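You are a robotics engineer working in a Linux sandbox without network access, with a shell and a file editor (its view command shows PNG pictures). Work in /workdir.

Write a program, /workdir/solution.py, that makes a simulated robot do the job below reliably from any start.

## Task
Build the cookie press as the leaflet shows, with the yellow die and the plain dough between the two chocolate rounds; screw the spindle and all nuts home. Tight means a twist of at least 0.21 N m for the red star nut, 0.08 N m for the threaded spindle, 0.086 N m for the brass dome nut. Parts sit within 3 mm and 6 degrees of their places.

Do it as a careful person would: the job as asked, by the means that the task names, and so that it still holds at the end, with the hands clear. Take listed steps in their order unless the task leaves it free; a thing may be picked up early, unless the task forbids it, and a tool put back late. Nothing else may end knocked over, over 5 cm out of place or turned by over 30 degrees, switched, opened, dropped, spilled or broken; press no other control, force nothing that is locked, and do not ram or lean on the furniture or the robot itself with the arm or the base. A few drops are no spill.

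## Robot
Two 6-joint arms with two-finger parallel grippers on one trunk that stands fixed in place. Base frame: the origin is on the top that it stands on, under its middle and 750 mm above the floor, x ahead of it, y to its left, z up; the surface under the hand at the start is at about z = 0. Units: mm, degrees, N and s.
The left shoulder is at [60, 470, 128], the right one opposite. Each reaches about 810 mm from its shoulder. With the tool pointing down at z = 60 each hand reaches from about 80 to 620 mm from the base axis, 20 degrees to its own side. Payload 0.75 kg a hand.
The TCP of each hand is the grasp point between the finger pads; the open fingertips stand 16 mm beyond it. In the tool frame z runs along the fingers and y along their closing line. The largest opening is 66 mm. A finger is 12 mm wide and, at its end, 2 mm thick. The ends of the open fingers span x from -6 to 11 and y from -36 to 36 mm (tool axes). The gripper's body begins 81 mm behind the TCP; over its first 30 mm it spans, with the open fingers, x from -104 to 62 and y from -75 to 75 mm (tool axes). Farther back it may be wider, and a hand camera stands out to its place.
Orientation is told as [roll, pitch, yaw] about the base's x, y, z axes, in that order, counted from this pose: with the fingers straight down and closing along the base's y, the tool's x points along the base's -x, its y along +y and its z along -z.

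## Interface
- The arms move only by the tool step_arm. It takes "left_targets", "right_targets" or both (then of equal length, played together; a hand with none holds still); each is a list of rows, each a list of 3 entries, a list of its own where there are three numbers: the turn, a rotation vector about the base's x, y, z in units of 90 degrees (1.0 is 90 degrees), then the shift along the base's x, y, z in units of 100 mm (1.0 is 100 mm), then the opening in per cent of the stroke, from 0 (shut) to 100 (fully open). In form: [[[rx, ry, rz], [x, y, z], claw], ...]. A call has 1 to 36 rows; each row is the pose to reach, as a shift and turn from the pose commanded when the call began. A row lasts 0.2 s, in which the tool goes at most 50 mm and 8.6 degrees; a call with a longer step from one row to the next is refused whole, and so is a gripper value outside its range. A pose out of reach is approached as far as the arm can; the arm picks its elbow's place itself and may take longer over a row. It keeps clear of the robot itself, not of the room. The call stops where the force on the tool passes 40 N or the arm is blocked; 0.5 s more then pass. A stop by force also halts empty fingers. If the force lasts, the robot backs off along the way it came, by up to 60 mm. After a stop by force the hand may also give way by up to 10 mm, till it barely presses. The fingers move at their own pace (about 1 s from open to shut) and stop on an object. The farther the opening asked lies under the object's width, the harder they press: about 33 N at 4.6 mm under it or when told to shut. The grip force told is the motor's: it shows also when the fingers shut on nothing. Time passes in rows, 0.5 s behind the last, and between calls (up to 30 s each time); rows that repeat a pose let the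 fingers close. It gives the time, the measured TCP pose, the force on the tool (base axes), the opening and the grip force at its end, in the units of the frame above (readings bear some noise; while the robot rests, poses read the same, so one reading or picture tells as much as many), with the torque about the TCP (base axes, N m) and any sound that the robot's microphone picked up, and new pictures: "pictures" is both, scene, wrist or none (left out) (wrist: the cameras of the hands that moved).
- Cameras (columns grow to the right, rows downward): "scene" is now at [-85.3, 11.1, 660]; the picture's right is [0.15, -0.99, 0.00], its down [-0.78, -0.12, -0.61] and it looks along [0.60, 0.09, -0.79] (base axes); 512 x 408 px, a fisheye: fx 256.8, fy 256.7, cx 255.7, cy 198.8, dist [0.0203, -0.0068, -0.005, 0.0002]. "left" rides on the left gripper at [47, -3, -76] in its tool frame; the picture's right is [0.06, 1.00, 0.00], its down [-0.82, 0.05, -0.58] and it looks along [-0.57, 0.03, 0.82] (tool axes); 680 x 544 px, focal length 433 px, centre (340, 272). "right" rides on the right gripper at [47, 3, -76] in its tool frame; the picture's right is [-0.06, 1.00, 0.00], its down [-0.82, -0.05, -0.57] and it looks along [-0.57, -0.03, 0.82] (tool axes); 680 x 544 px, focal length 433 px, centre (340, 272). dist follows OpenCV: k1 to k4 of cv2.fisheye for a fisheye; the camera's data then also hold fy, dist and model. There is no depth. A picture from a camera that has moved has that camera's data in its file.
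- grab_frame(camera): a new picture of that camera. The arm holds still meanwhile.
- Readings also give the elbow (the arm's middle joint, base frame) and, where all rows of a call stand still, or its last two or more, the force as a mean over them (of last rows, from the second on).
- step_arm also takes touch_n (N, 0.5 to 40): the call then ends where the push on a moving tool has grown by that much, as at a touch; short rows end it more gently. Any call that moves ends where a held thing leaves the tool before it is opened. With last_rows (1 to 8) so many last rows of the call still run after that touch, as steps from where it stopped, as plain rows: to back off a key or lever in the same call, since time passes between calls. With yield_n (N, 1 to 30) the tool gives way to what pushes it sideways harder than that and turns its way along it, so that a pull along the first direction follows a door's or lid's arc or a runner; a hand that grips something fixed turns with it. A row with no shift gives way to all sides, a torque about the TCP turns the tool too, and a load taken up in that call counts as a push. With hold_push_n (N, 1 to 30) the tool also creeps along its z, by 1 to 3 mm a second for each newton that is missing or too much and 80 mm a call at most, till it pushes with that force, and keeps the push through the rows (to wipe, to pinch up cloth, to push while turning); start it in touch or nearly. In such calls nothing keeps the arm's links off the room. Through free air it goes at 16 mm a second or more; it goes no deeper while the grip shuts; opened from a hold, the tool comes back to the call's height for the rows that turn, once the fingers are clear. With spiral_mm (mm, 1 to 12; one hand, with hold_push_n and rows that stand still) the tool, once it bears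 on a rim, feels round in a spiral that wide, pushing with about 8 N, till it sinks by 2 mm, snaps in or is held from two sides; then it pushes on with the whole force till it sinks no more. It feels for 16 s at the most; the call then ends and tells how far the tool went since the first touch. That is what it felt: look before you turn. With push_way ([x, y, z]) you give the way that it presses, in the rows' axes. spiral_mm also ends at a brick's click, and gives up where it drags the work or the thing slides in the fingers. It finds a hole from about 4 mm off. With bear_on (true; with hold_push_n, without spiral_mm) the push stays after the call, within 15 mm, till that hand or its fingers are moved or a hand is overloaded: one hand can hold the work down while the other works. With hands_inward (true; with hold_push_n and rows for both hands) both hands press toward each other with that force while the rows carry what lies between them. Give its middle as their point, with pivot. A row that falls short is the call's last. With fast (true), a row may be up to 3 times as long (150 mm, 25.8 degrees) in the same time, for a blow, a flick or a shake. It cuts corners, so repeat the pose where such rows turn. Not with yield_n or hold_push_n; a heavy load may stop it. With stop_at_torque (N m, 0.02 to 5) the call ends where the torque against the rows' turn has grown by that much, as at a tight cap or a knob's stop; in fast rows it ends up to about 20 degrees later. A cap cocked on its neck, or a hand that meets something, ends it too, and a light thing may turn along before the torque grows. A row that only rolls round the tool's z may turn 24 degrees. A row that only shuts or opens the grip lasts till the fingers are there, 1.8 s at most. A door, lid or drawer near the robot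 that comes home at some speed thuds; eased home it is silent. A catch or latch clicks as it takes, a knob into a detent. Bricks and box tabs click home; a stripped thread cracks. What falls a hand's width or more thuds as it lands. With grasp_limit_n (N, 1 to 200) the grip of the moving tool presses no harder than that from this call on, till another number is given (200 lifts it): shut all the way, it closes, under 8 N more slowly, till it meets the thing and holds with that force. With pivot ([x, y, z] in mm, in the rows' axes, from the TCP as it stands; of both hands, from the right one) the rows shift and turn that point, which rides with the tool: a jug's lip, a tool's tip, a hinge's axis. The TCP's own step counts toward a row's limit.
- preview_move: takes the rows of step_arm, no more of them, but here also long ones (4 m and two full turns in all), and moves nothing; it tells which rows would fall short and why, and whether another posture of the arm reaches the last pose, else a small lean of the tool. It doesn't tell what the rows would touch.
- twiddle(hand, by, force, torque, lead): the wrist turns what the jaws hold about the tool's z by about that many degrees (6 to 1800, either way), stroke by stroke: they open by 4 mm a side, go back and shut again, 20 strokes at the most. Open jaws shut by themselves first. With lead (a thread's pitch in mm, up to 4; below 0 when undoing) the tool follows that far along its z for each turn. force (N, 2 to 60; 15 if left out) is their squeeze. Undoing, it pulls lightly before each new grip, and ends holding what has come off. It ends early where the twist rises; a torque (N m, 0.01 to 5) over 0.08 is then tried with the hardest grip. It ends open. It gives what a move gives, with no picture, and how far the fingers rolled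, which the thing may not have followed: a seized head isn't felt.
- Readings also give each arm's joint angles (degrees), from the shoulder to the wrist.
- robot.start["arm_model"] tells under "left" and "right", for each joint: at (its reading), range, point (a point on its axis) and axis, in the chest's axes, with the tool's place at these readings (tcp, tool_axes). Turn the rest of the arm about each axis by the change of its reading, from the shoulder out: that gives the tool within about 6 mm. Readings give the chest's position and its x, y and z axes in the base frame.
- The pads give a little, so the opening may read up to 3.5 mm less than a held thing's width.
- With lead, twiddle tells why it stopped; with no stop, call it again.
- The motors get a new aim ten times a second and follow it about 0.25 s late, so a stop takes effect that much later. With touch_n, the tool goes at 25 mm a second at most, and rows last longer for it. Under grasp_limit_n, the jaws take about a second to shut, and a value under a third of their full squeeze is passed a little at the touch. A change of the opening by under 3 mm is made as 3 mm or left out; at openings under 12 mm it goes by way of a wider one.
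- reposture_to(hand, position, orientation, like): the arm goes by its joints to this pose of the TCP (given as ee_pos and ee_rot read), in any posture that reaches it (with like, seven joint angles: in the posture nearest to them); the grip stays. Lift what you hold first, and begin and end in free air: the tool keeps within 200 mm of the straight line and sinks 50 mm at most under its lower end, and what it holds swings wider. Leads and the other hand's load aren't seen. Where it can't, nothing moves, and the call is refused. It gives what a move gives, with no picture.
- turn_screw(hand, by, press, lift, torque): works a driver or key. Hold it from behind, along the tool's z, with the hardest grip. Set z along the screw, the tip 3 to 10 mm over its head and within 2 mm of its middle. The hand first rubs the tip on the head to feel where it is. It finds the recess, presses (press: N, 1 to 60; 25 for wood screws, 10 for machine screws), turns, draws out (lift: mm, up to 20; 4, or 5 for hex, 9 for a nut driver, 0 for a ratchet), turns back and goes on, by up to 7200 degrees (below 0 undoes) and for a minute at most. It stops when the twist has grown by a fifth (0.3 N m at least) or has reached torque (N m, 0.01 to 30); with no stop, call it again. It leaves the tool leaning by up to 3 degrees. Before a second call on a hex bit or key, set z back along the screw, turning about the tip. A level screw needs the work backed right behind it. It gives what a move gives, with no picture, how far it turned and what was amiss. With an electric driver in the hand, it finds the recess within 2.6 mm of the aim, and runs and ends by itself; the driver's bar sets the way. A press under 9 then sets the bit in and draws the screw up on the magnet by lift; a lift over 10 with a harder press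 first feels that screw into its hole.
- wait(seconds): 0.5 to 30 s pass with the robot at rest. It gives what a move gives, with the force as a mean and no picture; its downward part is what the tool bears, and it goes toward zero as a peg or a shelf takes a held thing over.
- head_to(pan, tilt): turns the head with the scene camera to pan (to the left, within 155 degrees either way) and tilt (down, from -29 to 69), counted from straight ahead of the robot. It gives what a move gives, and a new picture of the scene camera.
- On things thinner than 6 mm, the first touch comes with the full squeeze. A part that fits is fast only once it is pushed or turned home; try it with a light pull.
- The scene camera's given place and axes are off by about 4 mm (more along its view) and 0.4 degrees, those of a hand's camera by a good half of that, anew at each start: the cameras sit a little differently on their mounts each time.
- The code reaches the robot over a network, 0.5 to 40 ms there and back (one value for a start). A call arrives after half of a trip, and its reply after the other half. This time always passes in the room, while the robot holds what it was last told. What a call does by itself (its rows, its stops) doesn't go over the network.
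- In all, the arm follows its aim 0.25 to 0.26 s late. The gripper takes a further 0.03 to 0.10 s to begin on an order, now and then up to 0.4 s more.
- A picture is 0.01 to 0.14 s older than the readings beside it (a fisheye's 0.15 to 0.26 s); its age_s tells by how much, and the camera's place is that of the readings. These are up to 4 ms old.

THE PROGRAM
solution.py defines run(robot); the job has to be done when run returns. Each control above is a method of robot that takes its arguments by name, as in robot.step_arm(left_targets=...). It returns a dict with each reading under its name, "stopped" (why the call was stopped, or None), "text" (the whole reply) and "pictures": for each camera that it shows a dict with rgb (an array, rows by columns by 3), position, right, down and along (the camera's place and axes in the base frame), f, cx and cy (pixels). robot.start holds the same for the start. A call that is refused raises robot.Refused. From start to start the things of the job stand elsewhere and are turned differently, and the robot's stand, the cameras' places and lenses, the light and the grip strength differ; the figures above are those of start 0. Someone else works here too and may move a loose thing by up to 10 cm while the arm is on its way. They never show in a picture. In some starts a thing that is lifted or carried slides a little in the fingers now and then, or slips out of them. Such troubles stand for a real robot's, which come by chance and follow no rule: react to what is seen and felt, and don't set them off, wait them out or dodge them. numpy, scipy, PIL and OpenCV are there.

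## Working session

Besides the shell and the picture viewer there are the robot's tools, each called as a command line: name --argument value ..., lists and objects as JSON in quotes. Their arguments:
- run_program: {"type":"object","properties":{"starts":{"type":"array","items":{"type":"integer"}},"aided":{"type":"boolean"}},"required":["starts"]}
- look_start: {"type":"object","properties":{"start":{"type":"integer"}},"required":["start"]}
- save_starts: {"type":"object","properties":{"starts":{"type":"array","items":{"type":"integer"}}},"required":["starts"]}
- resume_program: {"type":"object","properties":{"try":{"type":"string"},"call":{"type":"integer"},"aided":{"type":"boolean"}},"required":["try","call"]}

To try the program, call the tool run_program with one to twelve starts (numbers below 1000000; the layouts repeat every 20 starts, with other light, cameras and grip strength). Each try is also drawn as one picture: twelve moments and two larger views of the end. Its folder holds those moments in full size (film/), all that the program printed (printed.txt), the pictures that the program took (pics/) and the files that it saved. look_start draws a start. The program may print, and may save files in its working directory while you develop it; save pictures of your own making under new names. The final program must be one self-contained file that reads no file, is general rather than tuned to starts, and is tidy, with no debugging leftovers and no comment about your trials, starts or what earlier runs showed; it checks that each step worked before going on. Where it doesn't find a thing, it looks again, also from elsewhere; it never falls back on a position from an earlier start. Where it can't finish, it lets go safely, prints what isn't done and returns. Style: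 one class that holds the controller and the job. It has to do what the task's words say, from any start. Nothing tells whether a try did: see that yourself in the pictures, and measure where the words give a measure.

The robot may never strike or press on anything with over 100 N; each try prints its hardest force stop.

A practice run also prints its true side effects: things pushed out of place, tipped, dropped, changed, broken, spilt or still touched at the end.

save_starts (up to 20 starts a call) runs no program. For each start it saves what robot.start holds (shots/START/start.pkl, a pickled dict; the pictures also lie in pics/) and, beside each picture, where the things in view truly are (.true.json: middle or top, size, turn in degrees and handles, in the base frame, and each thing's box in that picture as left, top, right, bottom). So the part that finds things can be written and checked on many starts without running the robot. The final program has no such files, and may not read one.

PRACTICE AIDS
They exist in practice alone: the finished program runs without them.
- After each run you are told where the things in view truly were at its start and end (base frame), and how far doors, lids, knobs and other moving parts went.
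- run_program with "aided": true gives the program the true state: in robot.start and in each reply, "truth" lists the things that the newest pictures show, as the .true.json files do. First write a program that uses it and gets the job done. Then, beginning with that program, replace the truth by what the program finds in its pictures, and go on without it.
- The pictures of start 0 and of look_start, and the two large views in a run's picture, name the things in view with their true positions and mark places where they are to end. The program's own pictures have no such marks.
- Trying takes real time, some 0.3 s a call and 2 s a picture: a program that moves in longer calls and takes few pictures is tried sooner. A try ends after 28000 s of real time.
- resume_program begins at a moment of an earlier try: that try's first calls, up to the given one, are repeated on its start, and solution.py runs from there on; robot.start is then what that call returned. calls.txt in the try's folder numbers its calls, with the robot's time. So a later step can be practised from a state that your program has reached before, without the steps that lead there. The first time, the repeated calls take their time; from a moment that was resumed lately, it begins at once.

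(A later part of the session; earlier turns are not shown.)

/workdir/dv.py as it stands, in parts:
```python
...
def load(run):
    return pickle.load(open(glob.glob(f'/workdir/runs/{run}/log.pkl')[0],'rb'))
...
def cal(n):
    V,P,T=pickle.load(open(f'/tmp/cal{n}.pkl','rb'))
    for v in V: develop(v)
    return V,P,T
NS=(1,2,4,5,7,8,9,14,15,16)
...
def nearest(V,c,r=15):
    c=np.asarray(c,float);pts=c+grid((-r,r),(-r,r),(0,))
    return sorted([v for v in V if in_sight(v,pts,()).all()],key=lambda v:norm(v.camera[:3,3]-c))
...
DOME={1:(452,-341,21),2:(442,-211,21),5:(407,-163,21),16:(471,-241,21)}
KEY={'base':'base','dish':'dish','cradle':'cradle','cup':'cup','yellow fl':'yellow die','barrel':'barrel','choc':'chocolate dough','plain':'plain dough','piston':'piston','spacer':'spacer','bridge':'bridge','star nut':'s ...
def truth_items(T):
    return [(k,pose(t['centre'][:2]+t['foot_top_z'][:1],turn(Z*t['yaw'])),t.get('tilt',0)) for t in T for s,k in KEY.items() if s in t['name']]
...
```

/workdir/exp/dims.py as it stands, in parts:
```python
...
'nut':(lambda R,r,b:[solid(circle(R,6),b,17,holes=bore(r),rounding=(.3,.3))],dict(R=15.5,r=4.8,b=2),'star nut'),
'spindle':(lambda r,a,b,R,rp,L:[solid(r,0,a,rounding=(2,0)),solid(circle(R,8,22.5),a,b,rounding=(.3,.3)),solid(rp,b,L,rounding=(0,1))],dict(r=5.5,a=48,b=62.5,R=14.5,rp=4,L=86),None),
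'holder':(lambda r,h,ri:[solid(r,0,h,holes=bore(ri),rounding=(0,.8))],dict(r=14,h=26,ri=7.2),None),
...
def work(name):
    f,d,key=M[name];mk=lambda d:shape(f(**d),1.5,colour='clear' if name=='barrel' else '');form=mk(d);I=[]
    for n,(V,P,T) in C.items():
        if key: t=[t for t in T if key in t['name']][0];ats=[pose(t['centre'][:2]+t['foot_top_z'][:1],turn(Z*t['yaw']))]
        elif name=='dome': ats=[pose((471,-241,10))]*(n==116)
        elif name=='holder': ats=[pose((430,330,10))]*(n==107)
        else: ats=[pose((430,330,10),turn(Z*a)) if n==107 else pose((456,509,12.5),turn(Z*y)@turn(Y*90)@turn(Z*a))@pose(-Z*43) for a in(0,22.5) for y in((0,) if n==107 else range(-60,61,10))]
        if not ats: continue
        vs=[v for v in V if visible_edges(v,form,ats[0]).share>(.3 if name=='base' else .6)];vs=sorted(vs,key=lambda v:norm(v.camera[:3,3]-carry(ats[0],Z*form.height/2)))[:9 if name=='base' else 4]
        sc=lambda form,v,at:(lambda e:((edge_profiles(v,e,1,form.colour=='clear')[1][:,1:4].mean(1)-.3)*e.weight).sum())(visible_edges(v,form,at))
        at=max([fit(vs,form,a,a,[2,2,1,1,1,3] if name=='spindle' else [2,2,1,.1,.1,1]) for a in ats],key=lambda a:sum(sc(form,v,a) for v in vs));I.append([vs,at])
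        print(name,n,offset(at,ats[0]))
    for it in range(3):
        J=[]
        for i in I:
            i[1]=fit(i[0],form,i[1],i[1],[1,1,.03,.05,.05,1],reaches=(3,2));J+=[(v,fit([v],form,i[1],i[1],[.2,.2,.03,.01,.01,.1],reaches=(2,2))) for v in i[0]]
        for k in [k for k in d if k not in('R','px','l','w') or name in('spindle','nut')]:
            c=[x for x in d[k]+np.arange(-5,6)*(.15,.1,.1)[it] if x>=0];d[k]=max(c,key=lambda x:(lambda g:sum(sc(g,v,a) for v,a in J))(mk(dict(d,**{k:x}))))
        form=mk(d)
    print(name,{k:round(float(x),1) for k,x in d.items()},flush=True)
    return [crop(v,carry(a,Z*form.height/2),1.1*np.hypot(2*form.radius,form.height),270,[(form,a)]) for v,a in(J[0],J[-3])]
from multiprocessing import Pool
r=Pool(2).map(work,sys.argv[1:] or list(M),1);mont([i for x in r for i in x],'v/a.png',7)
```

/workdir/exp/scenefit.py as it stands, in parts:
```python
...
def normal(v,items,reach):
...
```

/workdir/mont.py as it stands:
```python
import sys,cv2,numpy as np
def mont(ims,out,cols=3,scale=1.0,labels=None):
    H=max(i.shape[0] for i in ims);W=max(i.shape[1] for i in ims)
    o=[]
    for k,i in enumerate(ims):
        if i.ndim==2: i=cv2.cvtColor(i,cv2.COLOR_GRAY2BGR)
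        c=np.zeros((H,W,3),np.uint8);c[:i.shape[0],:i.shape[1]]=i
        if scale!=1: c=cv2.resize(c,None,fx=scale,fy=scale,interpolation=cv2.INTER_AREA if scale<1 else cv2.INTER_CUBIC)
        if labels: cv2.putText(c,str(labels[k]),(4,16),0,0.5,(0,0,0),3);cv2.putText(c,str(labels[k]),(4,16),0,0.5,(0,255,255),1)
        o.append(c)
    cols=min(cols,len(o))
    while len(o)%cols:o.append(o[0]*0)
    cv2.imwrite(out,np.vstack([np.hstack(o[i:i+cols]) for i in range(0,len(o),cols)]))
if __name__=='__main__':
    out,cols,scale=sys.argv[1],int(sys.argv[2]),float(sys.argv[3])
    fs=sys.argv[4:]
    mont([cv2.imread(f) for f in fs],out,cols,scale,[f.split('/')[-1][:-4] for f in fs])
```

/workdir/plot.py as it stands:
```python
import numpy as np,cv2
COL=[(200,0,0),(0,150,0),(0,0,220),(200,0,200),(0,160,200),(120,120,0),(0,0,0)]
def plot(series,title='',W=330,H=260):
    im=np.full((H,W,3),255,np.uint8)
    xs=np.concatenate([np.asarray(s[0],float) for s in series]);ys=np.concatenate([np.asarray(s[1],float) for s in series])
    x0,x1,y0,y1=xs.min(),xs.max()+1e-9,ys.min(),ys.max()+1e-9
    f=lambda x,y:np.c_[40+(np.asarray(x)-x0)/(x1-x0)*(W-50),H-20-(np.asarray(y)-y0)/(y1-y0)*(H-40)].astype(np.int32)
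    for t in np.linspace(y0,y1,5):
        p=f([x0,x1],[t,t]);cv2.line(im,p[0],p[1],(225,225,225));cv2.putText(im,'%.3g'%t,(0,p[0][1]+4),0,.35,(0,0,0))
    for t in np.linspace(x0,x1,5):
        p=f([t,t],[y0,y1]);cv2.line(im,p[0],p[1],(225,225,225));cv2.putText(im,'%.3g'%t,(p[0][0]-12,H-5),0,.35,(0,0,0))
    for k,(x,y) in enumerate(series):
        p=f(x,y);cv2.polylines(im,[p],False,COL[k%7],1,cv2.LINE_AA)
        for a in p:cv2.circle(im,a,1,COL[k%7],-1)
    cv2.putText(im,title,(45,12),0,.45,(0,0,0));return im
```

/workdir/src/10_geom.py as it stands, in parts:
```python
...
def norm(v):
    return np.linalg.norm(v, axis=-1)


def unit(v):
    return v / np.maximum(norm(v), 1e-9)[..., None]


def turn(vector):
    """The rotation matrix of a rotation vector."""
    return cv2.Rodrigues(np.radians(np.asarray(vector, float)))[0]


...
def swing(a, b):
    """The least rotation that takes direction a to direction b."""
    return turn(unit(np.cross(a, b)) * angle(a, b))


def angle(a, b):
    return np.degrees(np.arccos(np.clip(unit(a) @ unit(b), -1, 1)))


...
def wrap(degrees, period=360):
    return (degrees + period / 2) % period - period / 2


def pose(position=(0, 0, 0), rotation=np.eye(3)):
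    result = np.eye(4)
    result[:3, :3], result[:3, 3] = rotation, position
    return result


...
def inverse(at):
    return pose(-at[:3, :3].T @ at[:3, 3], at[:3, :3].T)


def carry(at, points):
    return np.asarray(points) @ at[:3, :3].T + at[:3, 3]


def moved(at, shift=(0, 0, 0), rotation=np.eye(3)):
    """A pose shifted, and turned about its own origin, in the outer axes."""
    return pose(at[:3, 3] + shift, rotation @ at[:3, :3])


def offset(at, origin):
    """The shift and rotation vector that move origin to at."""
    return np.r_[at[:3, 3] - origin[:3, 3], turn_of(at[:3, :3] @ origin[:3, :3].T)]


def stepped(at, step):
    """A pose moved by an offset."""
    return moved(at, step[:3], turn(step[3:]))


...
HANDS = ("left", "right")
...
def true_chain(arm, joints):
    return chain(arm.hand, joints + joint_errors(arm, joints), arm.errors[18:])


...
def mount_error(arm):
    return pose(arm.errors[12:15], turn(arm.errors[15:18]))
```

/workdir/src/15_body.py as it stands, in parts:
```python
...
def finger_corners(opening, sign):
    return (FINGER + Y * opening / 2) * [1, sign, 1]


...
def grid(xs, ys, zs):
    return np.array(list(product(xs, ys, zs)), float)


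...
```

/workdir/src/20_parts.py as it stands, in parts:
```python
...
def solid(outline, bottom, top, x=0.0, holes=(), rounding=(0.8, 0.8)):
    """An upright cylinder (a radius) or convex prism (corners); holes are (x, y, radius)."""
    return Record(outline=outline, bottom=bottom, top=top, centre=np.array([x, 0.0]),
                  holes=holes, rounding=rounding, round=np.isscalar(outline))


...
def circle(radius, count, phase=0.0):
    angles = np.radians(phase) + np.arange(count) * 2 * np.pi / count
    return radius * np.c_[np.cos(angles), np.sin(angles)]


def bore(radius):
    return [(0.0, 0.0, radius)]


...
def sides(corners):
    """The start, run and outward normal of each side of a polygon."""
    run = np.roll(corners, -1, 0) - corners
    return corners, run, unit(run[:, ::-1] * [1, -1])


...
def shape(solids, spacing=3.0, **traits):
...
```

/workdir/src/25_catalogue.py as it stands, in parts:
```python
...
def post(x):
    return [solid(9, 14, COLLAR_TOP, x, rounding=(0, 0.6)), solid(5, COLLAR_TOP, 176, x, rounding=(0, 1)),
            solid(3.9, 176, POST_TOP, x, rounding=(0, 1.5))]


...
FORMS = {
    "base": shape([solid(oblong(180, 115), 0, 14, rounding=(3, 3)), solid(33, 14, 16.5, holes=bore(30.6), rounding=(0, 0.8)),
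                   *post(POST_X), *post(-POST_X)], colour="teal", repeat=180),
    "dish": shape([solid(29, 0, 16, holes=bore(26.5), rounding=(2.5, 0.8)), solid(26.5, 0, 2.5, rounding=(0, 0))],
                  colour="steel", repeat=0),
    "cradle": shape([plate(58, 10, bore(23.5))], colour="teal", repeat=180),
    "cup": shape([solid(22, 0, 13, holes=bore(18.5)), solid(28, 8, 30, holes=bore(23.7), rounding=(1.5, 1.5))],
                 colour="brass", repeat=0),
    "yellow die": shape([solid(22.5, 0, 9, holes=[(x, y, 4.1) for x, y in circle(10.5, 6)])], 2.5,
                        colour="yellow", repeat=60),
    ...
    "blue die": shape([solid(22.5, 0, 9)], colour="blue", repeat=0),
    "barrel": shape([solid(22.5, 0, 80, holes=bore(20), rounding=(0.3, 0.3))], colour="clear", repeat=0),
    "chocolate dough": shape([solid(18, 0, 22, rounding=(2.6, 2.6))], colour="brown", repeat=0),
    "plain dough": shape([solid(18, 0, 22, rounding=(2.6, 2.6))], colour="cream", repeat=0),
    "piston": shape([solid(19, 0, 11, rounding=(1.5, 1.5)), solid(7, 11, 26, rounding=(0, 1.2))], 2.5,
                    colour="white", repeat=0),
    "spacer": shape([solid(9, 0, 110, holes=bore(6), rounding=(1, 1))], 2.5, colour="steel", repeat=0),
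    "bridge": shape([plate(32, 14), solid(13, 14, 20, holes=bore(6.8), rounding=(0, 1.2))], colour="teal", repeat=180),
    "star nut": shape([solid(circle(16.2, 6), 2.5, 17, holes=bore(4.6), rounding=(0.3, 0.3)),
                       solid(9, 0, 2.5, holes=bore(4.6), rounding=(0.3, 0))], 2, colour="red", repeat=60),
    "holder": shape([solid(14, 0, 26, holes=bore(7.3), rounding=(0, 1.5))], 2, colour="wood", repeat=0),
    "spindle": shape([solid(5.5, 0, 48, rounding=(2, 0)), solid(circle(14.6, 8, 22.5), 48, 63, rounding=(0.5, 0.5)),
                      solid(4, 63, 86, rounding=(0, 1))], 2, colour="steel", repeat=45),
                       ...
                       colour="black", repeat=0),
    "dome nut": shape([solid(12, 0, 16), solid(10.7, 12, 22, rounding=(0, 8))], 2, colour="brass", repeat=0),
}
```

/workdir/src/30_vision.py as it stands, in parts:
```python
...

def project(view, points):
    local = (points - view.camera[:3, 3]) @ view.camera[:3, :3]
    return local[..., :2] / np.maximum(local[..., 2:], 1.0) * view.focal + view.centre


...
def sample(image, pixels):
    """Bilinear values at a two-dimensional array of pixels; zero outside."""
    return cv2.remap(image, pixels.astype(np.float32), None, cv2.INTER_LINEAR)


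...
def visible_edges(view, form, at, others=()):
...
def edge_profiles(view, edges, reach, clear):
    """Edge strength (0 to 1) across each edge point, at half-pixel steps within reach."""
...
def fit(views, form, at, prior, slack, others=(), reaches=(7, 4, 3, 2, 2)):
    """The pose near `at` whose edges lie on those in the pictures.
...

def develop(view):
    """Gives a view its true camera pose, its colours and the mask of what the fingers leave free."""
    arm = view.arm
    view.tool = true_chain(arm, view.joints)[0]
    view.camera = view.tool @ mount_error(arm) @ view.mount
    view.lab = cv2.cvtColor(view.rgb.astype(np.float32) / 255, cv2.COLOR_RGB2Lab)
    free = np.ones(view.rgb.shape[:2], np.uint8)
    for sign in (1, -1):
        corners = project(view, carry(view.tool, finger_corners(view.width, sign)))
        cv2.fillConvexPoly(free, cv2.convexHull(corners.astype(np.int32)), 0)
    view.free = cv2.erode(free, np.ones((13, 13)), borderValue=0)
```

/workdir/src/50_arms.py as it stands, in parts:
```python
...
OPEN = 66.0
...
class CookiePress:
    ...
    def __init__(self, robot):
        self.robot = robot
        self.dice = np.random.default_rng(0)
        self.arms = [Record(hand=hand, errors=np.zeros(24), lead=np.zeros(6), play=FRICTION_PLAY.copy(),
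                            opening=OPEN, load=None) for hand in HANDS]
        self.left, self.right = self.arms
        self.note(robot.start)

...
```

View /workdir/v/a.png

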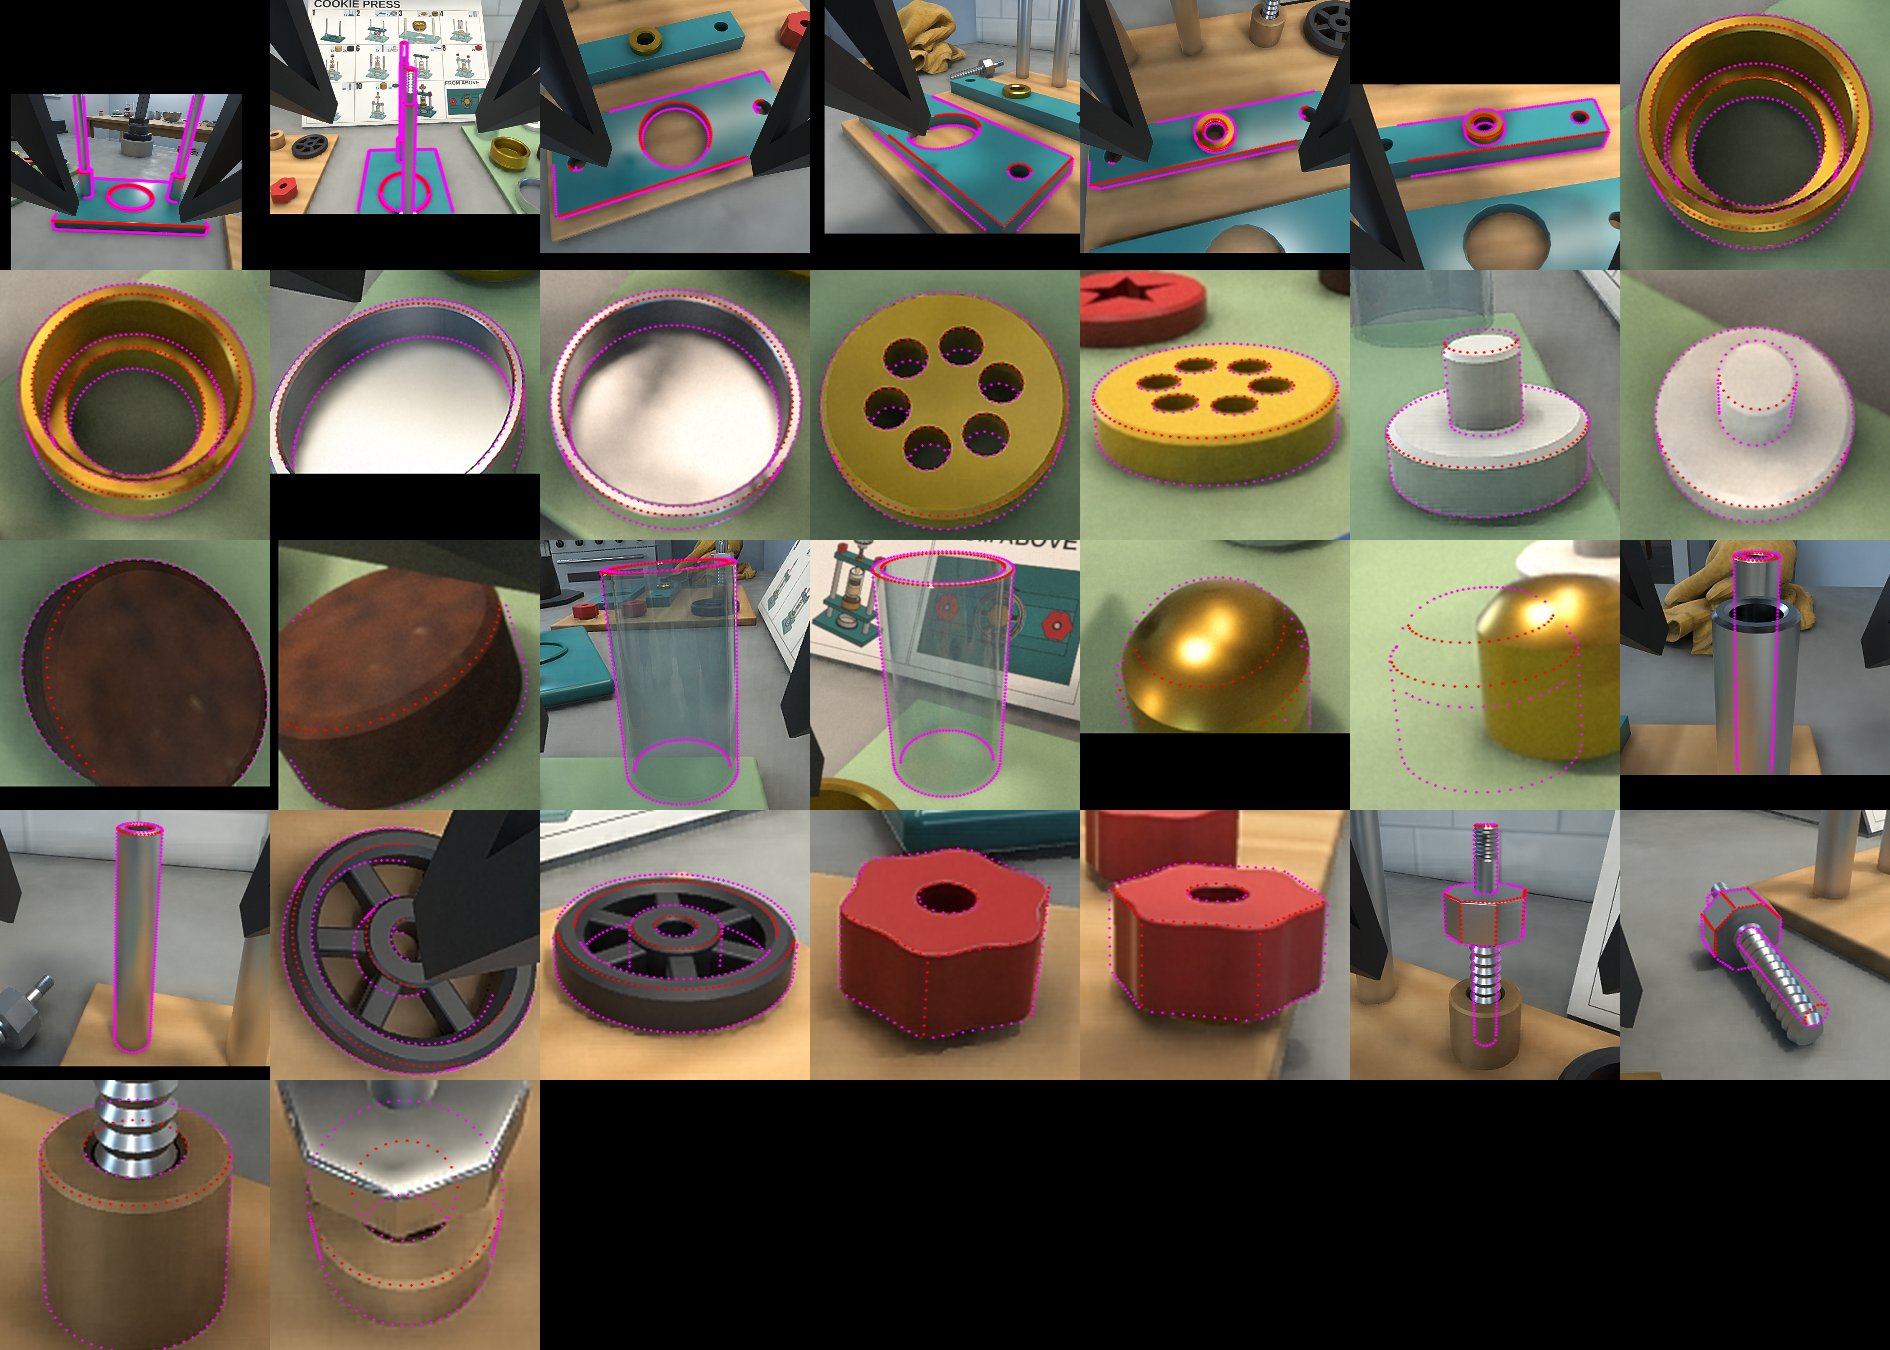

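```bash
cd /workdir && python - <<'E'
s=open('exp/dims.py').read()
s=s.replace("[pose((471,-241,10))]*(n==116)","[pose((471+a,-241+b,10)) for a in(-12,-8,-4,0) for b in(-8,-4,0,4)]*(n==116)")
s=s.replace("pose((456,509,12.5),","pose((449,511,13),").replace("range(-60,61,10)","range(-20,21,4)")
s=s.replace("dict(r=5.5,a=48,b=62.5","dict(r=6,a=48,b=63")
s=s.replace("for v,a in(J[0],J[-3])]","for v,a in J[-4:]]").replace("'v/a.png',7","'v/a.png',4")
open('exp/dims.py','w').write(s)
E
./py exp/dims.py dome spindle
```

```text
dome 116 [12.09  8.05  0.37 -0.   -0.   -0.  ]
dome {'r': 12.7, 'h': 16.3, 'r2': 10.3, 'c': 7.0}
spindle 107 [ 0.51  0.31  0.22  0.1   0.03 22.87]
spindle 116 [-1.77 -3.67 -0.65 -0.48 -0.63  4.93]
spindle {'r': 5.7, 'a': 48.2, 'b': 63.1, 'R': 14.7, 'rp': 3.9, 'L': 85.9}
```

View /workdir/v/a.png

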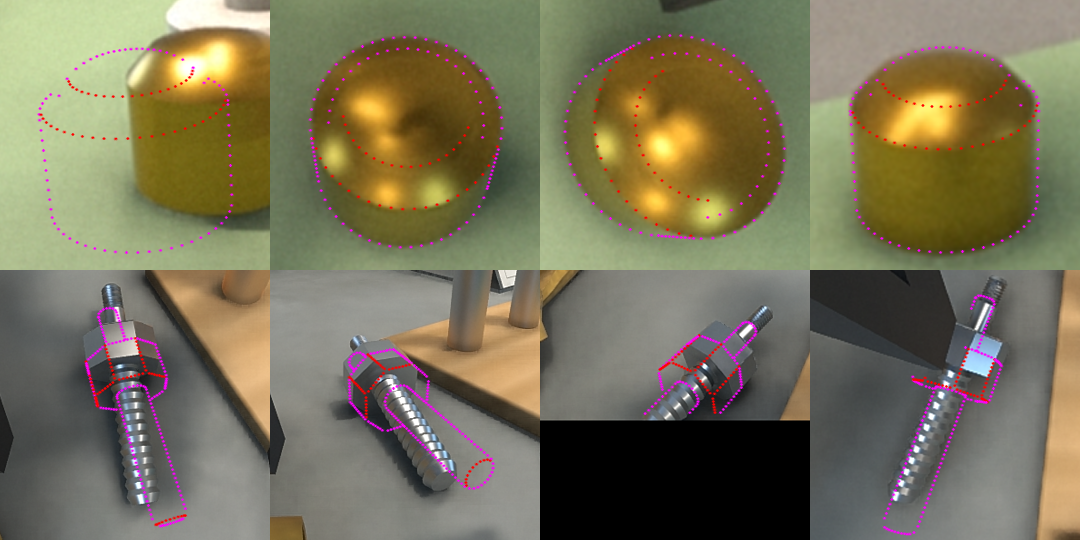

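```bash
cd /workdir && python - <<'E'
p='src/25_catalogue.py';s=open(p).read()
for a,b in [("COLLAR_TOP, 176","COLLAR_TOP, 174"),("solid(3.9, 176","solid(4, 174"),("rounding=(3, 3))","rounding=(2.5, 2.5))"),("solid(33, 14, 16.5, holes=bore(30.6)","solid(33.2, 14, 16.3, holes=bore(31)"),
("holes=bore(26.5), rounding=(2.5, 0.8)), solid(26.5,","holes=bore(26.7), rounding=(3, 0.8)), solid(26.7,"),
("solid(22, 0, 13, holes=bore(18.5)), solid(28, 8, 30, holes=bore(23.7)","solid(22.5, 0, 13, holes=bore(18)), solid(28, 9, 30, holes=bore(23.9)"),
("(x, y, 4.1)","(x, y, 3.9)"),("holes=bore(20), rounding=(0.3","holes=bore(19.8), rounding=(0.3"),("(2.6, 2.6)","(2.4, 2.4)"),
("solid(19, 0, 11, rounding=(1.5, 1.5)), solid(7, 11, 26","solid(19, 0, 10.5, rounding=(1.3, 1.3)), solid(7, 10.5, 26"),
("holes=bore(6), rounding=(1, 1)","holes=bore(5.7), rounding=(1, 1)"),("circle(16.2, 6), 2.5, 17, holes=bore(4.6)","circle(16.3, 6), 3, 17, holes=bore(4.4)"),
("solid(9, 0, 2.5, holes=bore(4.6)","solid(9, 0, 3, holes=bore(4.4)"),("solid(14, 0, 26,","solid(14, 0, 24,"),("solid(5.5, 0, 48","solid(5.7, 0, 48"),
("solid(12, 0, 16), solid(10.7, 12, 22, rounding=(0, 8))","solid(12.8, 0, 16), solid(10.6, 12, 22, rounding=(0, 6.5))"),("solid(13, 14, 20, holes=bore(6.8)","solid(12.9, 14, 20, holes=bore(7)")]:
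    assert a in s,a
    s=s.replace(a,b)
open(p,'w').write(s)
E
cat > exp/gauge.py <<'E'
# truth poses in my gauge for every dataset -> /tmp/gt.pkl
from dv import *
def sc(vs,form,at):
    t=[];
    for v in vs:
        e=visible_edges(v,form,at)
        if len(e.points)>5: t+=list(edge_profiles(v,e,1,form.colour=='clear')[1].max(1)[e.outline])
    return np.mean(t) if t else 0
def work(n):
    V,P,T=cal(n);I=truth_items(T);best=None
    use=[(FORMS[k],a,nearest(V,a[:3,3])[:3]) for k,a,t in I if t<2 and k in('cup','chocolate dough','star nut','hand grip','yellow die','bridge')]
    o=pose([350,50,10]);rng=np.random.default_rng(0)
    for tr in range(8):
        G=stepped(o,rng.normal(size=6)*[5,3,0,0,0,.3]*(tr>0))@inverse(o)
        for it in range(4):
            A=np.array([a[:3,3] for f,a,vs in use]);B=np.array([fit(vs,f,G@a,G@a,[4,4,1.5,.1,.1,1],reaches=(9,5,3))[:3,3] for f,a,vs in use])
            w=1/(1+(norm(B-carry(G,A))/3)**2);ma,mb=w@A/w.sum(),w@B/w.sum()
            U,_,Vt=np.linalg.svd((B-mb).T@((A-ma)*w[:,None])+3e4*np.outer(Z,Z));R=U@Vt;G=pose(mb-R@ma,R)
        s=np.mean([sc(vs,f,G@a) for f,a,vs in use if vs])
        if best is None or s>best[0]:best=(s,G)
    print(n,round(best[0],2),offset(best[1]@o,o),len(I),flush=True);return n,best[1]
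from multiprocessing import Pool
pickle.dump(dict(Pool(2).map(work,NS+(107,116),1)),open('/tmp/gt.pkl','wb'))
E
./py exp/gauge.py; python mont.py v/a.png 5 0.7 $(for i in $(seq 0 19); do ls shots/$i/pics/*scene.png; done)
```

```text
2 0.76 [ 1.99  6.39 -1.4  -0.01  0.18  0.66] 16
1 0.78 [ 0.63 -0.91  0.41  0.09  0.09 -0.22] 16
4 0.76 [-7.72 -0.3   0.44 -0.06  0.05 -0.23] 16
5 0.8 [-4.5   2.98  2.12  0.05 -0.03  0.23] 16
7 0.79 [-0.83  2.81  0.6   0.03  0.06  0.42] 16
8 0.77 [-0.44  0.46  0.41  0.07  0.07  0.64] 16
9 0.78 [-0.74  1.01  0.84 -0.04 -0.02  0.1 ] 16
14 0.77 [-7.51  0.17 -0.74  0.08  0.2   0.23] 16
15 0.79 [-1.8   0.89  0.48  0.18  0.1   0.37] 16
16 0.8 [ 6.58 -0.85  0.91  0.17  0.1  -0.23] 16
107 0.77 [-0.17  2.87  0.4  -0.07 -0.05  0.31] 16
116 0.75 [ 7.39 -0.87  0.03  0.13 -0.03 -0.21] 16
```

View /workdir/v/a.png

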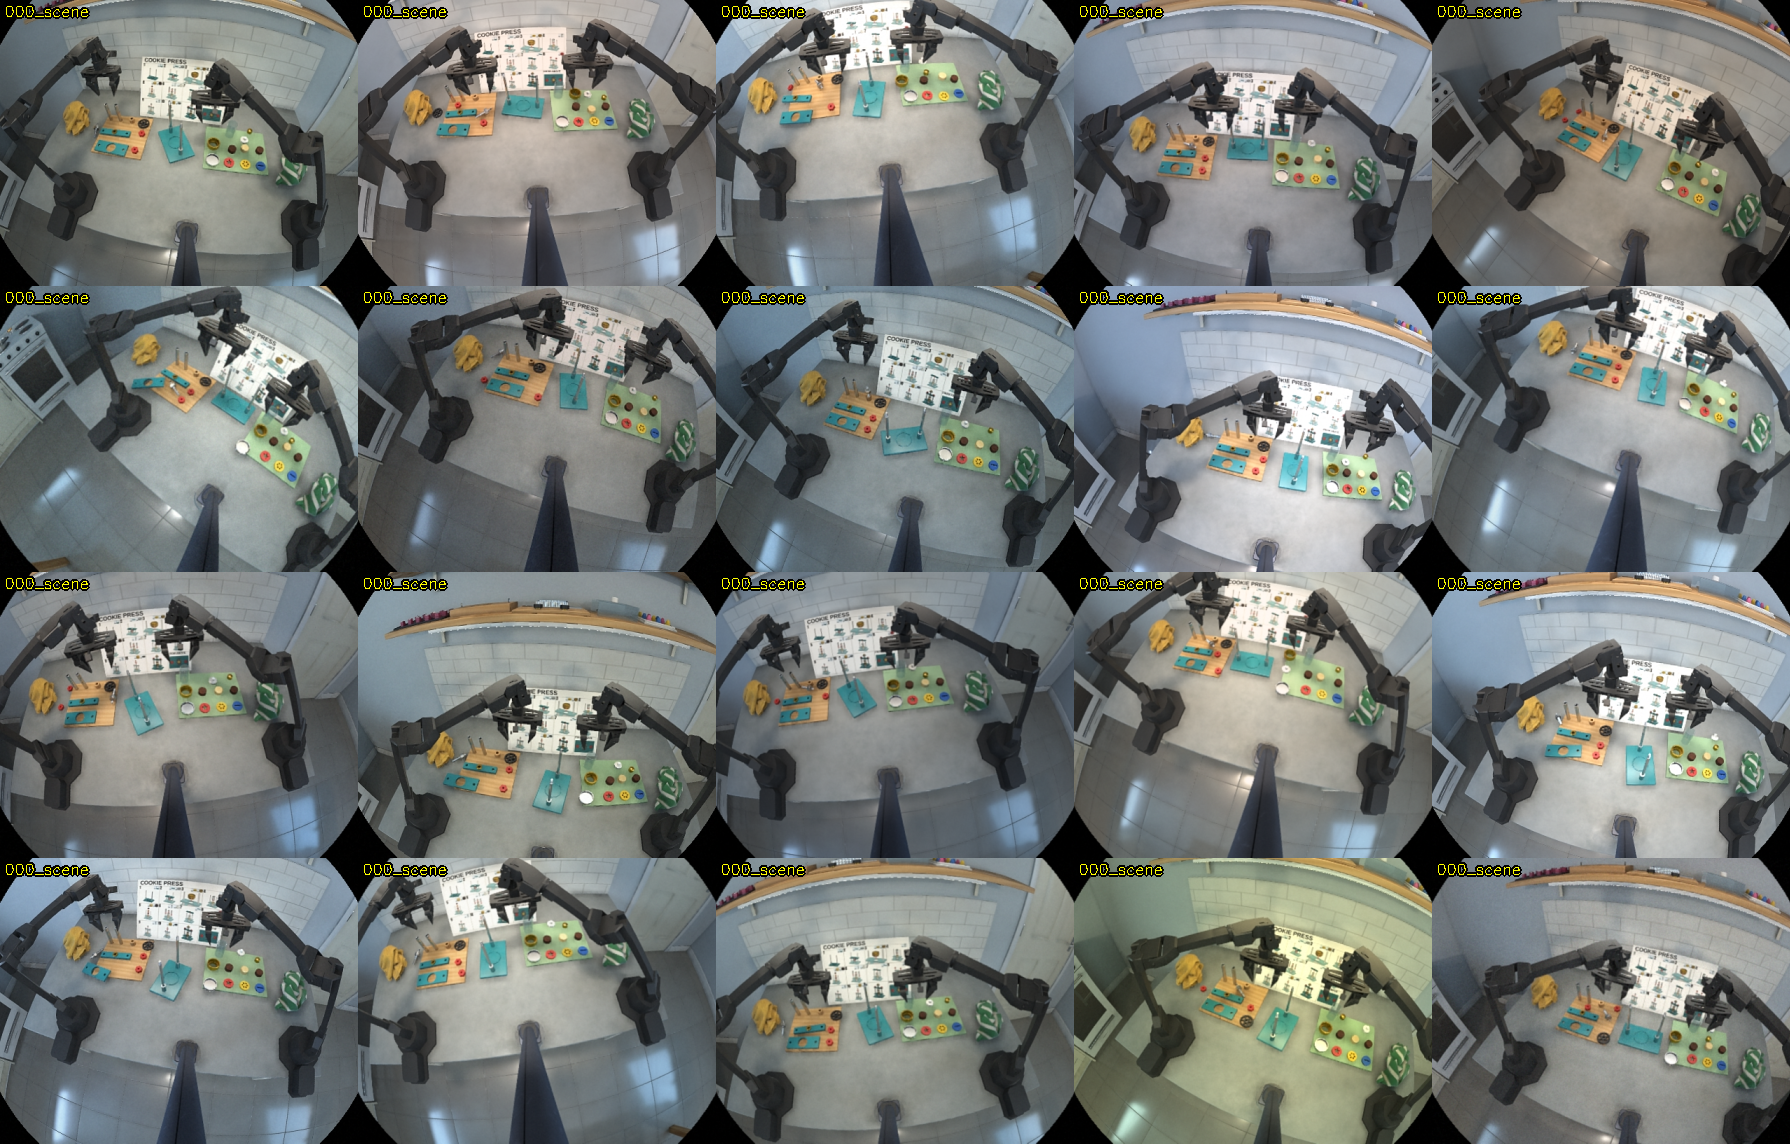

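```bash
cd /workdir && cat >> dv.py <<'E'
def truth(n,T):
    G=pickle.load(open('/tmp/gt.pkl','rb'))[n]
    return [(k,G@a,t) for k,a,t in truth_items(T)]
E
cat > /tmp/a.py <<'E'
from dv import *
S={}
for n in NS+(107,116):
    V,P,T=cal(n);I=truth(n,T);O=[(FORMS[k],a) for k,a,t in I];W={}
    for h in HANDS:
        px=np.vstack([v.rgb[::8,::8][v.free[::8,::8]>0] for v in V[:20] if v.arm.hand==h]).astype(float);px=px[(px.min(1)>40)&(px.max(1)<250)]
        W[h]=np.median(px/px.mean(1)[:,None],0)
    print(n,W['left'],W['right'])
    for v in V[20:]:
        hsv=cv2.cvtColor(cv2.GaussianBlur((v.rgb/W[v.arm.hand]/255).astype('f4'),(0,0),.8),cv2.COLOR_RGB2HSV)
        def add(k,p):
            if len(p)>25: p=p.round().astype(int);S.setdefault(k,[]).append(hsv[p[:,1],p[:,0]])
        for k,a,t in I:
            if t>2 or carry(inverse(v.camera),a[:3,3])[2]<50: continue
            e=visible_edges(v,FORMS[k],a,[o for o in O if o[1] is not a])
            add(k,(e.pixels-2.5*e.normal)[e.outline])
            if k=='hand grip' and a[2,3]>6: add('board',(e.pixels+8*e.normal)[e.outline&(norm((e.points-a[:3,3])[:,:2])>27)])
            if k=='yellow die': add('mat',(e.pixels+6*e.normal)[e.outline&(norm((e.points-a[:3,3])[:,:2])>20)])
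            if k=='base': add('table',(e.pixels+8*e.normal)[e.outline&(norm((e.points-a[:3,3])[:,:2])>50)&(e.points[:,2]<15)])
for k,L in S.items():
    A=np.vstack(L);h=wrap(A[:,0]-60)+60;q=(3,15,50,85,97)
    print('%-16s'%k,len(L),np.percentile(h,q).round(),np.percentile(A[:,1],q),np.percentile(A[:,2],q))
E
./py /tmp/a.py
```

```text
1 [0.99 1.01 1.  ] [0.97 1.01 1.01]
2 [1.01 1.02 0.97] [0.96 1.02 1.  ]
4 [0.97 1.02 1.  ] [1.02 1.02 0.96]
5 [0.98 1.01 1.  ] [0.98 1.02 0.99]
7 [0.97 1.02 1.01] [0.97 1.02 1.  ]Traceback (most recent call last):
  File "/tmp/a.py", line 19, in <module>
    if k=='base': add('table',(e.pixels+8*e.normal)[e.outline&(norm((e.points-a[:3,3])[:,:2])>50)&(e.points[:,2]<15)])
                  ~~~^^^^^^^^^^^^^^^^^^^^^^^^^^^^^^^^^^^^^^^^^^^^^^^^^^^^^^^^^^^^^^^^^^^^^^^^^^^^^^^^^^^^^^^^^^^^^^^^^
  File "/tmp/a.py", line 12, in add
    if len(p)>25: p=p.round().astype(int);S.setdefault(k,[]).append(hsv[p[:,1],p[:,0]])
                                                                    ~~~^^^^^^^^^^^^^^^
IndexError: index 681 is out of bounds for axis 1 with size 680
```

```bash
cd /workdir && sed -i 's/p=p.round().astype(int);/p=np.clip(p.round().astype(int),0,[679,543]);/' /tmp/a.py && ./py /tmp/a.py | tail -23
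```

```text
8 [0.99 1.01 1.  ] [0.98 1.02 0.99]
9 [0.96 1.01 1.02] [0.98 1.01 1.  ]
14 [1.01 1.   0.98] [0.98 0.99 1.01]
15 [1.01 1.   0.99] [0.99 1.   0.99]
16 [0.99 1.01 0.99] [1.03 1.01 0.95]
107 [0.98 1.02 1.01] [0.97 1.02 1.  ]
116 [0.99 1.01 0.99] [1.03 1.01 0.95]
cradle           55 [ 33. 159. 186. 189. 194.] [0.09 0.17 0.38 0.53 0.61] [0.2  0.31 0.53 0.66 0.77]
hand grip        64 [-107.  -39.   20.  202.  230.] [0.01 0.02 0.07 0.28 0.46] [0.09 0.18 0.27 0.34 0.42]
bridge           80 [ 36.  44. 181. 188. 192.] [0.07 0.16 0.39 0.59 0.73] [0.21 0.29 0.51 0.7  0.97]
chocolate dough  78 [16. 18. 22. 33. 48.] [0.26 0.34 0.46 0.52 0.57] [0.11 0.15 0.27 0.37 0.45]
base             83 [  4. 172. 186. 192. 217.] [0.02 0.07 0.41 0.57 0.67] [0.21 0.35 0.47 0.61 0.75]
table            83 [-50.  21.  30. 183. 218.] [0.01 0.02 0.05 0.11 0.55] [0.4  0.47 0.57 0.66 0.76]
spacer           107 [-68.  25.  30. 213. 226.] [0.01 0.04 0.25 0.49 0.52] [0.33 0.39 0.49 0.62 0.73]
star nut         101 [-1.  1.  4. 10. 15.] [0.49 0.55 0.64 0.73 0.78] [0.26 0.38 0.62 0.85 0.94]
dish             64 [-103.  -24.   56.  209.  229.] [0.01 0.03 0.06 0.16 0.24] [0.31 0.38 0.55 0.9  1.02]
yellow die       45 [40. 42. 44. 49. 53.] [0.46 0.53 0.65 0.74 0.81] [0.28 0.53 0.84 0.96 1.02]
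mat              40 [ 82.  85.  91.  98. 216.] [0.17 0.19 0.21 0.23 0.54] [0.32 0.5  0.63 0.73 0.83]
plain dough      42 [37. 39. 43. 52. 59.] [0.26 0.31 0.36 0.41 0.45] [0.33 0.44 0.74 0.96 1.02]
piston           43 [-23.  15.  31. 133. 194.] [0.01 0.03 0.07 0.11 0.16] [0.39 0.51 0.74 0.96 1.03]
cup              67 [36. 38. 44. 54. 60.] [0.32 0.49 0.68 0.8  0.92] [0.23 0.33 0.51 0.85 0.97]
barrel           61 [ 33. 100. 134. 196. 210.] [0.01 0.04 0.16 0.2  0.25] [0.37 0.43 0.53 0.65 0.74]
board            57 [ 16.  29.  30.  34. 186.] [0.03 0.06 0.44 0.49 0.51] [0.3  0.44 0.68 0.86 0.95]
```

```bash
cd /workdir && python - <<'E'
p='src/30_vision.py';s=open(p).read()
i=s.index("\ndef develop(view)")
s=s[:i]+'''def evidence(views, form, at, others=()):
    """How well (0 to 1) the pictures show this form's edges and colour at this pose."""
    found, expected, tinted, rim = 0.0, 15.0, 0.0, 1.0
    for view in views:
        edges = visible_edges(view, form, at, others)
        if len(edges.points) < 6:
            continue
        steps, strength = edge_profiles(view, edges, 1.5, form.colour == "clear")
        grain = sample(view.grain, (edges.pixels + edges.normal * steps[strength.argmax(1), None])[None])[0]
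        doubled = (edges.normal @ [1, 1j]) ** 2
        aligned = np.clip((grain[:, 0] * doubled.real + grain[:, 1] * doubled.imag - 0.4) / 0.4, 0, 1)
        weight = edges.weight * np.where(edges.outline, 1.0, 0.5)
        found += weight @ (aligned * np.minimum(strength.max(1) / 0.6, 1))
        expected += weight.sum()
        inside = (edges.pixels - 2.5 * edges.normal)[edges.outline].round().astype(int)
        tinted += has_colour(view.hsv[inside[:, 1], inside[:, 0]], form.colour).sum()
        rim += len(inside)
    return found / expected * min(1, tinted / rim / 0.45)


def has_colour(hsv, colour):
    low, high = np.transpose(COLOURS[colour])
    return ((hsv >= low) & (hsv <= high)).all(-1)


def develop(view):
    """Gives a view its true camera pose, its colours, its edges and the mask of what the fingers leave free."""
    arm = view.arm
    view.tool = true_chain(arm, view.joints)[0]
    view.camera = view.tool @ mount_error(arm) @ view.mount
    rgb = (view.rgb / (255 * arm.cast)).astype(np.float32)
    view.lab = cv2.cvtColor(rgb, cv2.COLOR_RGB2Lab)
    hsv = cv2.cvtColor(cv2.GaussianBlur(rgb, (0, 0), 0.8), cv2.COLOR_RGB2HSV)
    view.hsv = np.dstack([(hsv[..., 0] + 60) % 360 - 60, 100 * hsv[..., 1:]]).astype(np.int16)
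    smooth = cv2.GaussianBlur(view.lab, (0, 0), 0.8)
    slope = cv2.Scharr(smooth, -1, 1, 0, scale=1 / 16) + 1j * cv2.Scharr(smooth, -1, 0, 1, scale=1 / 16)
    doubled = (slope ** 2).sum(2)
    tensor = cv2.GaussianBlur(np.dstack([doubled.real, doubled.imag, np.abs(doubled)]), (0, 0), 1.0)
    view.grain = tensor[..., :2] / (tensor[..., 2:] + 1e-6)
    contrast = np.sqrt(tensor[::2, ::2, 2])
    ridges = np.clip((view.grain[::2, ::2] @ circle(1, 8).T - 0.3) / 0.5, 0, 1) * (contrast ** 2 / (contrast ** 2 + 9))[..., None]
    view.ridges = (255 * ridges).astype(np.uint8)
    free = np.ones(view.rgb.shape[:2], np.uint8)
    for sign in (1, -1):
        corners = project(view, carry(view.tool, finger_corners(view.width, sign)))
        cv2.fillConvexPoly(free, cv2.convexHull(corners.astype(np.int32)), 0)
    view.free = cv2.erode(free, np.ones((13, 13)), borderValue=0)


def colour_cast(views):
    """A camera's tint, given that most of the room is grey or white."""
    pixels = np.vstack([view.rgb[::8, ::8][view.free[::8, ::8] > 0] for view in views]).astype(float)
    pixels = pixels[(pixels.min(1) > 40) & (pixels.max(1) < 250)]
    return np.median(pixels / pixels.mean(1)[:, None], 0)


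'''
s=s.replace('''vision


def project''','''vision

# Ranges of hue (degrees), saturation and value (per cent).
COLOURS = {"teal": ((160, 202), (18, 100), (10, 120)), "red": ((-15, 16), (42, 100), (15, 120)),
           "blue": ((202, 245), (35, 100), (15, 120)), "yellow": ((36, 60), (45, 100), (35, 120)),
           "brass": ((32, 68), (40, 100), (12, 120)), "cream": ((35, 62), (20, 50), (36, 120)),
           "brown": ((5, 40), (26, 70), (5, 48)), "wood": ((20, 40), (28, 68), (25, 120)),
           "white": ((-60, 300), (0, 17), (45, 120)), "black": ((-60, 300), (0, 32), (0, 44)),
           "steel": ((-60, 300), (0, 55), (0, 120)), "clear": ((-60, 300), (0, 100), (0, 120)),
           "mat": ((70, 170), (12, 100), (15, 120))}


def project''')
s=s.replace("def project","def project",1)
open(p,'w').write(s)
p='src/50_arms.py';s=open(p).read()
s=s.replace("opening=OPEN, load=None)","cast=np.ones(3), opening=OPEN, load=None)")
open(p,'w').write(s)
s=open('dv.py').read()
s=s.replace("    for v in V: develop(v)\n","""    for v in V: v.free=np.ones(v.rgb.shape[:2],'u1')
    for v in V[:2]: v.arm.cast=colour_cast([u for u in V[:20] if u.arm is v.arm])
    for v in V: develop(v)
""")
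open('dv.py','w').write(s)
E
cat > src/35_search.py <<'E'
# ------------------------------------------------------------------ search

SUPPORTS = (0.0, 10.0)
TILE = 48
TILE_OFFSETS = grid(range(-26, 27, 2), range(-26, 27, 2), (-5, 0, 5))


def middle_of(form, at):
    return carry(at, Z * form.height / 2)


def lowest(form, at):
    return carry(at, form.skin)[:, 2].min()


def overlaps(form, at, others):
    """Whether a thing at this pose would reach into another."""
    core = carry(at, np.vstack([form.skin[::5] * 0.8 + Z * form.height * 0.1, Z * form.height / 2]))
    for other, place in others:
        local = carry(inverse(place), core)
        for s in other.solids:
            flat = local[(local[:, 2] > s.bottom + 1) & (local[:, 2] < s.top - 1), :2] - s.centre
            if s.round:
                inside = norm(flat) < s.outline - 1
            else:
                corners, _, normals = sides(s.outline)
                inside = (flat @ normals.T < (corners * normals).sum(1) - 1).all(1)
            for x, y, radius in s.holes:
                inside &= norm(flat - [x, y]) > radius + 1
            if inside.any():
                return True
    return False


def best_views(views, form, at, count):
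    """The views that show most of a thing from nearest."""
    points = carry(at, form.skin[::max(1, len(form.skin) // 40)])
    shares = np.array([sample(view.free, project(view, points)[None]).mean() for view in views])
    worth = shares ** 2 / [max(norm(view.camera[:3, 3] - points.mean(0)), 150) for view in views]
    return [views[index] for index in np.argsort(-worth)[:count] if shares[index] > 0.35]


def resting_turns(form, tilt):
    """Rotations, spaced finely enough for matching, of a thing that lies at this tilt."""
    def spaced(span, lever):
        return np.linspace(0, span, max(1, int(np.ceil(span * lever / 400))), endpoint=False)

    lever = np.hypot(form.height / 2, form.radius / 2) * abs(np.sin(np.radians(tilt))) * 1.1
    spins = [0] if tilt == 90 else spaced(form.repeat, form.radius)
    return [turn(Z * way) @ turn(Y * tilt) @ turn(Z * spin) for way in spaced(360, lever) for spin in spins]


def matches(views, form, tiles, rotations):
    """For each tile and rotation, the best place for the form's outline, best first."""
    windows, hits = {}, []
    for view in views:
        tint = cv2.dilate(has_colour(view.hsv[::2, ::2], form.colour).astype(np.uint8), np.ones((5, 5)))
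        ridges = cv2.blur(cv2.dilate(view.ridges * tint[..., None], np.ones((3, 3))), (3, 3))
        windows[id(view)] = np.pad(ridges.transpose(2, 0, 1), ((0, 0), (60, 60), (60, 60))), tint
    for tile in tiles:
        chosen = best_views(views, form, pose(tile), 3)
        patch = tile + TILE_OFFSETS[::7] * max(1, form.radius / 30) + Z * min(form.height / 2, 12)
        tinted = [sample(windows[id(view)][1], project(view, patch)[None]).mean() for view in chosen]
        if len(chosen) < min(2, len(views)) or np.mean(tinted) < 0.06:
            continue
        for rotation in rotations:
            at = pose(tile - rotation @ Z * form.height / 2, rotation)
            at = moved(at, Z * (5 - lowest(form, at)))
            total, count = 0.0, 20
            for view in chosen:
                edges = visible_edges(view, form, at)
                use = np.flatnonzero(edges.weight > 0.3)
                use = use[::1 + len(use) // 110]
                if len(use) < 6:
                    continue
                anchor = np.median(edges.points, 0)
                shifts = (project(view, anchor + TILE_OFFSETS) - project(view, anchor)) / 2
                half = int(min(np.abs(shifts).max() + 1, 60))
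                column, row = (edges.pixels[use] / 2).round().astype(int).T + 60 - half
                way = np.round(np.arctan2(*edges.normal[use].T[::-1]) * 8 / np.pi).astype(int) % 8
                stack = np.lib.stride_tricks.sliding_window_view(windows[id(view)][0], (2 * half + 1,) * 2, (1, 2))
                total += sample(stack[way, row, column].sum(0, np.uint16), shifts[None] + half)[0] / 255
                count += len(use)
            if count > 20:
                hits.append((total.max() / count, moved(at, TILE_OFFSETS[total.argmax()])))
    return sorted(hits, key=lambda hit: -hit[0])


def at_rest(views, form, at, others):
    """The evidence for and the pose of a loose thing that lies near `at`; it is level unless seen to lean."""
    views = best_views(views, form, at, 5)
    leaning = fit(views, form, at, at, [5, 5, 3, 8, 8, 8], others)
    axis = leaning[:3, 2]
    level_axis = Z * np.sign(axis[2]) if abs(axis[2]) > 0.7 else unit(axis * [1, 1, 0])
    middle = pose(Z * form.height / 2)
    level = moved(leaning @ middle, rotation=swing(axis, level_axis)) @ inverse(middle)
    level = moved(level, Z * min(np.subtract(SUPPORTS, lowest(form, level)), key=abs))
    level = fit(views, form, level, level, [5, 5, 0.7, 0.05, 0.05, 8], others)
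    scores = evidence(views, form, level, others), evidence(views, form, leaning, others)
    return (scores[1], leaning) if scores[1] > scores[0] + 0.05 else (scores[0], level)


def candidates(views, form, tiles, tilt, others, count=6):
    """Evidence and pose of the likeliest places of a form on these tiles."""
    picked = []
    for _, at in matches(views, form, tiles, resting_turns(form, tilt)):
        near = sum(norm(middle_of(form, at) - middle_of(form, place)) < 12 for place in picked)
        if len(picked) < count and near < 2 and not overlaps(form, at, others):
            picked.append(at)
    found = [at_rest(views, form, at, others) for at in picked]
    return sorted((hit for hit in found if not overlaps(form, hit[1], others)), key=lambda hit: -hit[0])


E
cat > exp/det.py <<'E'
from dv import *
ORDER=['base','cradle','bridge','cup','dish','yellow die','red die','blue die','hand grip','chocolate dough','chocolate dough','plain dough','star nut','star nut','piston','dome nut','spacer','spacer','barrel','holder','spindle']
def work(n):
    V,P,T=cal(n);I=truth(n,T);O=[];out=[];tiles=grid(range(220,560,TILE),range(-400,640,TILE),[0])
    for k in ORDER:
        f=FORMS[k];t=time.time();c=[]
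        for tilt in {'piston':(0,25),'star nut':(0,25),'spindle':(90,0)}.get(k,(0,)): c+=candidates(V,f,tiles,tilt,O)
        c.sort(key=lambda h:-h[0])
        if not c: out.append((k,0,0,99,0,0,None));continue
        s,a=c[0];tr=[x for kk,x,_ in I if kk==k]
        err=min([norm(middle_of(f,a)[:2]-x[:2,3]) for x in tr],default=0)
        false=max([s2 for s2,b in c if all(norm(middle_of(f,b)-middle_of(f,x))>25 for x in tr+[a]*(not tr))],default=0)
        O.append((f,a));out.append((k,s,false,err,angle(a[:3,2],Z),time.time()-t,a))
    return n,out
from multiprocessing import Pool
R=dict(Pool(2).map(work,[int(a) for a in sys.argv[1:]] or NS,1));pickle.dump(R,open('/tmp/det.pkl','wb'))
print(list(R))
for i,k in enumerate(ORDER):
    print('%-11s'%k[:11],' '.join('%2d/%2d%-7s'%(100*o[i][1],100*o[i][2],('!%d'%o[i][3] if o[i][3]>2 else '')+('t%d'%o[i][4] if o[i][4]>1.5 else '')) for o in R.values()),'%.1fs'%np.mean([o[i][5] for o in R.values()]))
E
time OMP_NUM_THREADS=1 OPENBLAS_NUM_THREADS=1 ./py exp/det.py 1 2
```

```text
[1, 2]
base        87/30        23/23!61     9.7s
cradle       8/ 8!148    18/18!60     4.6s
bridge       2/ 2!195    23/23!64     4.6s
cup         13/13!185    16/16!213    1.1s
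dish        89/89        91/84        1.4s
yellow die  10/10!600     0/ 0!658    1.2s
red die      0/ 0         0/ 0        0.4s
blue die     0/ 0!99      0/ 0        0.2s
hand grip   79/14        77/20        1.5s
chocolate d  5/ 5!433     0/ 0!543    0.8s
chocolate d  5/ 5!601     0/ 0!95     0.8s
plain dough  0/ 0!87      8/ 8!479    0.9s
star nut     0/ 0!647     0/ 0!552    1.5s
star nut     0/ 0!604     0/ 0!99     0.8s
piston      85/38        78/36t22     3.8s
dome nut    14/ 6        82/14        1.0s
spacer      84/39        79/37        1.5s
spacer      39/39!501    37/37!498    1.5s
barrel      70/45        69/40        1.6s
holder      40/26        71/37        1.2s
spindle     54/46t89     63/31t81     21.4s
real	1m5.745s
user	2m5.606s
sys	0m1.166s
```

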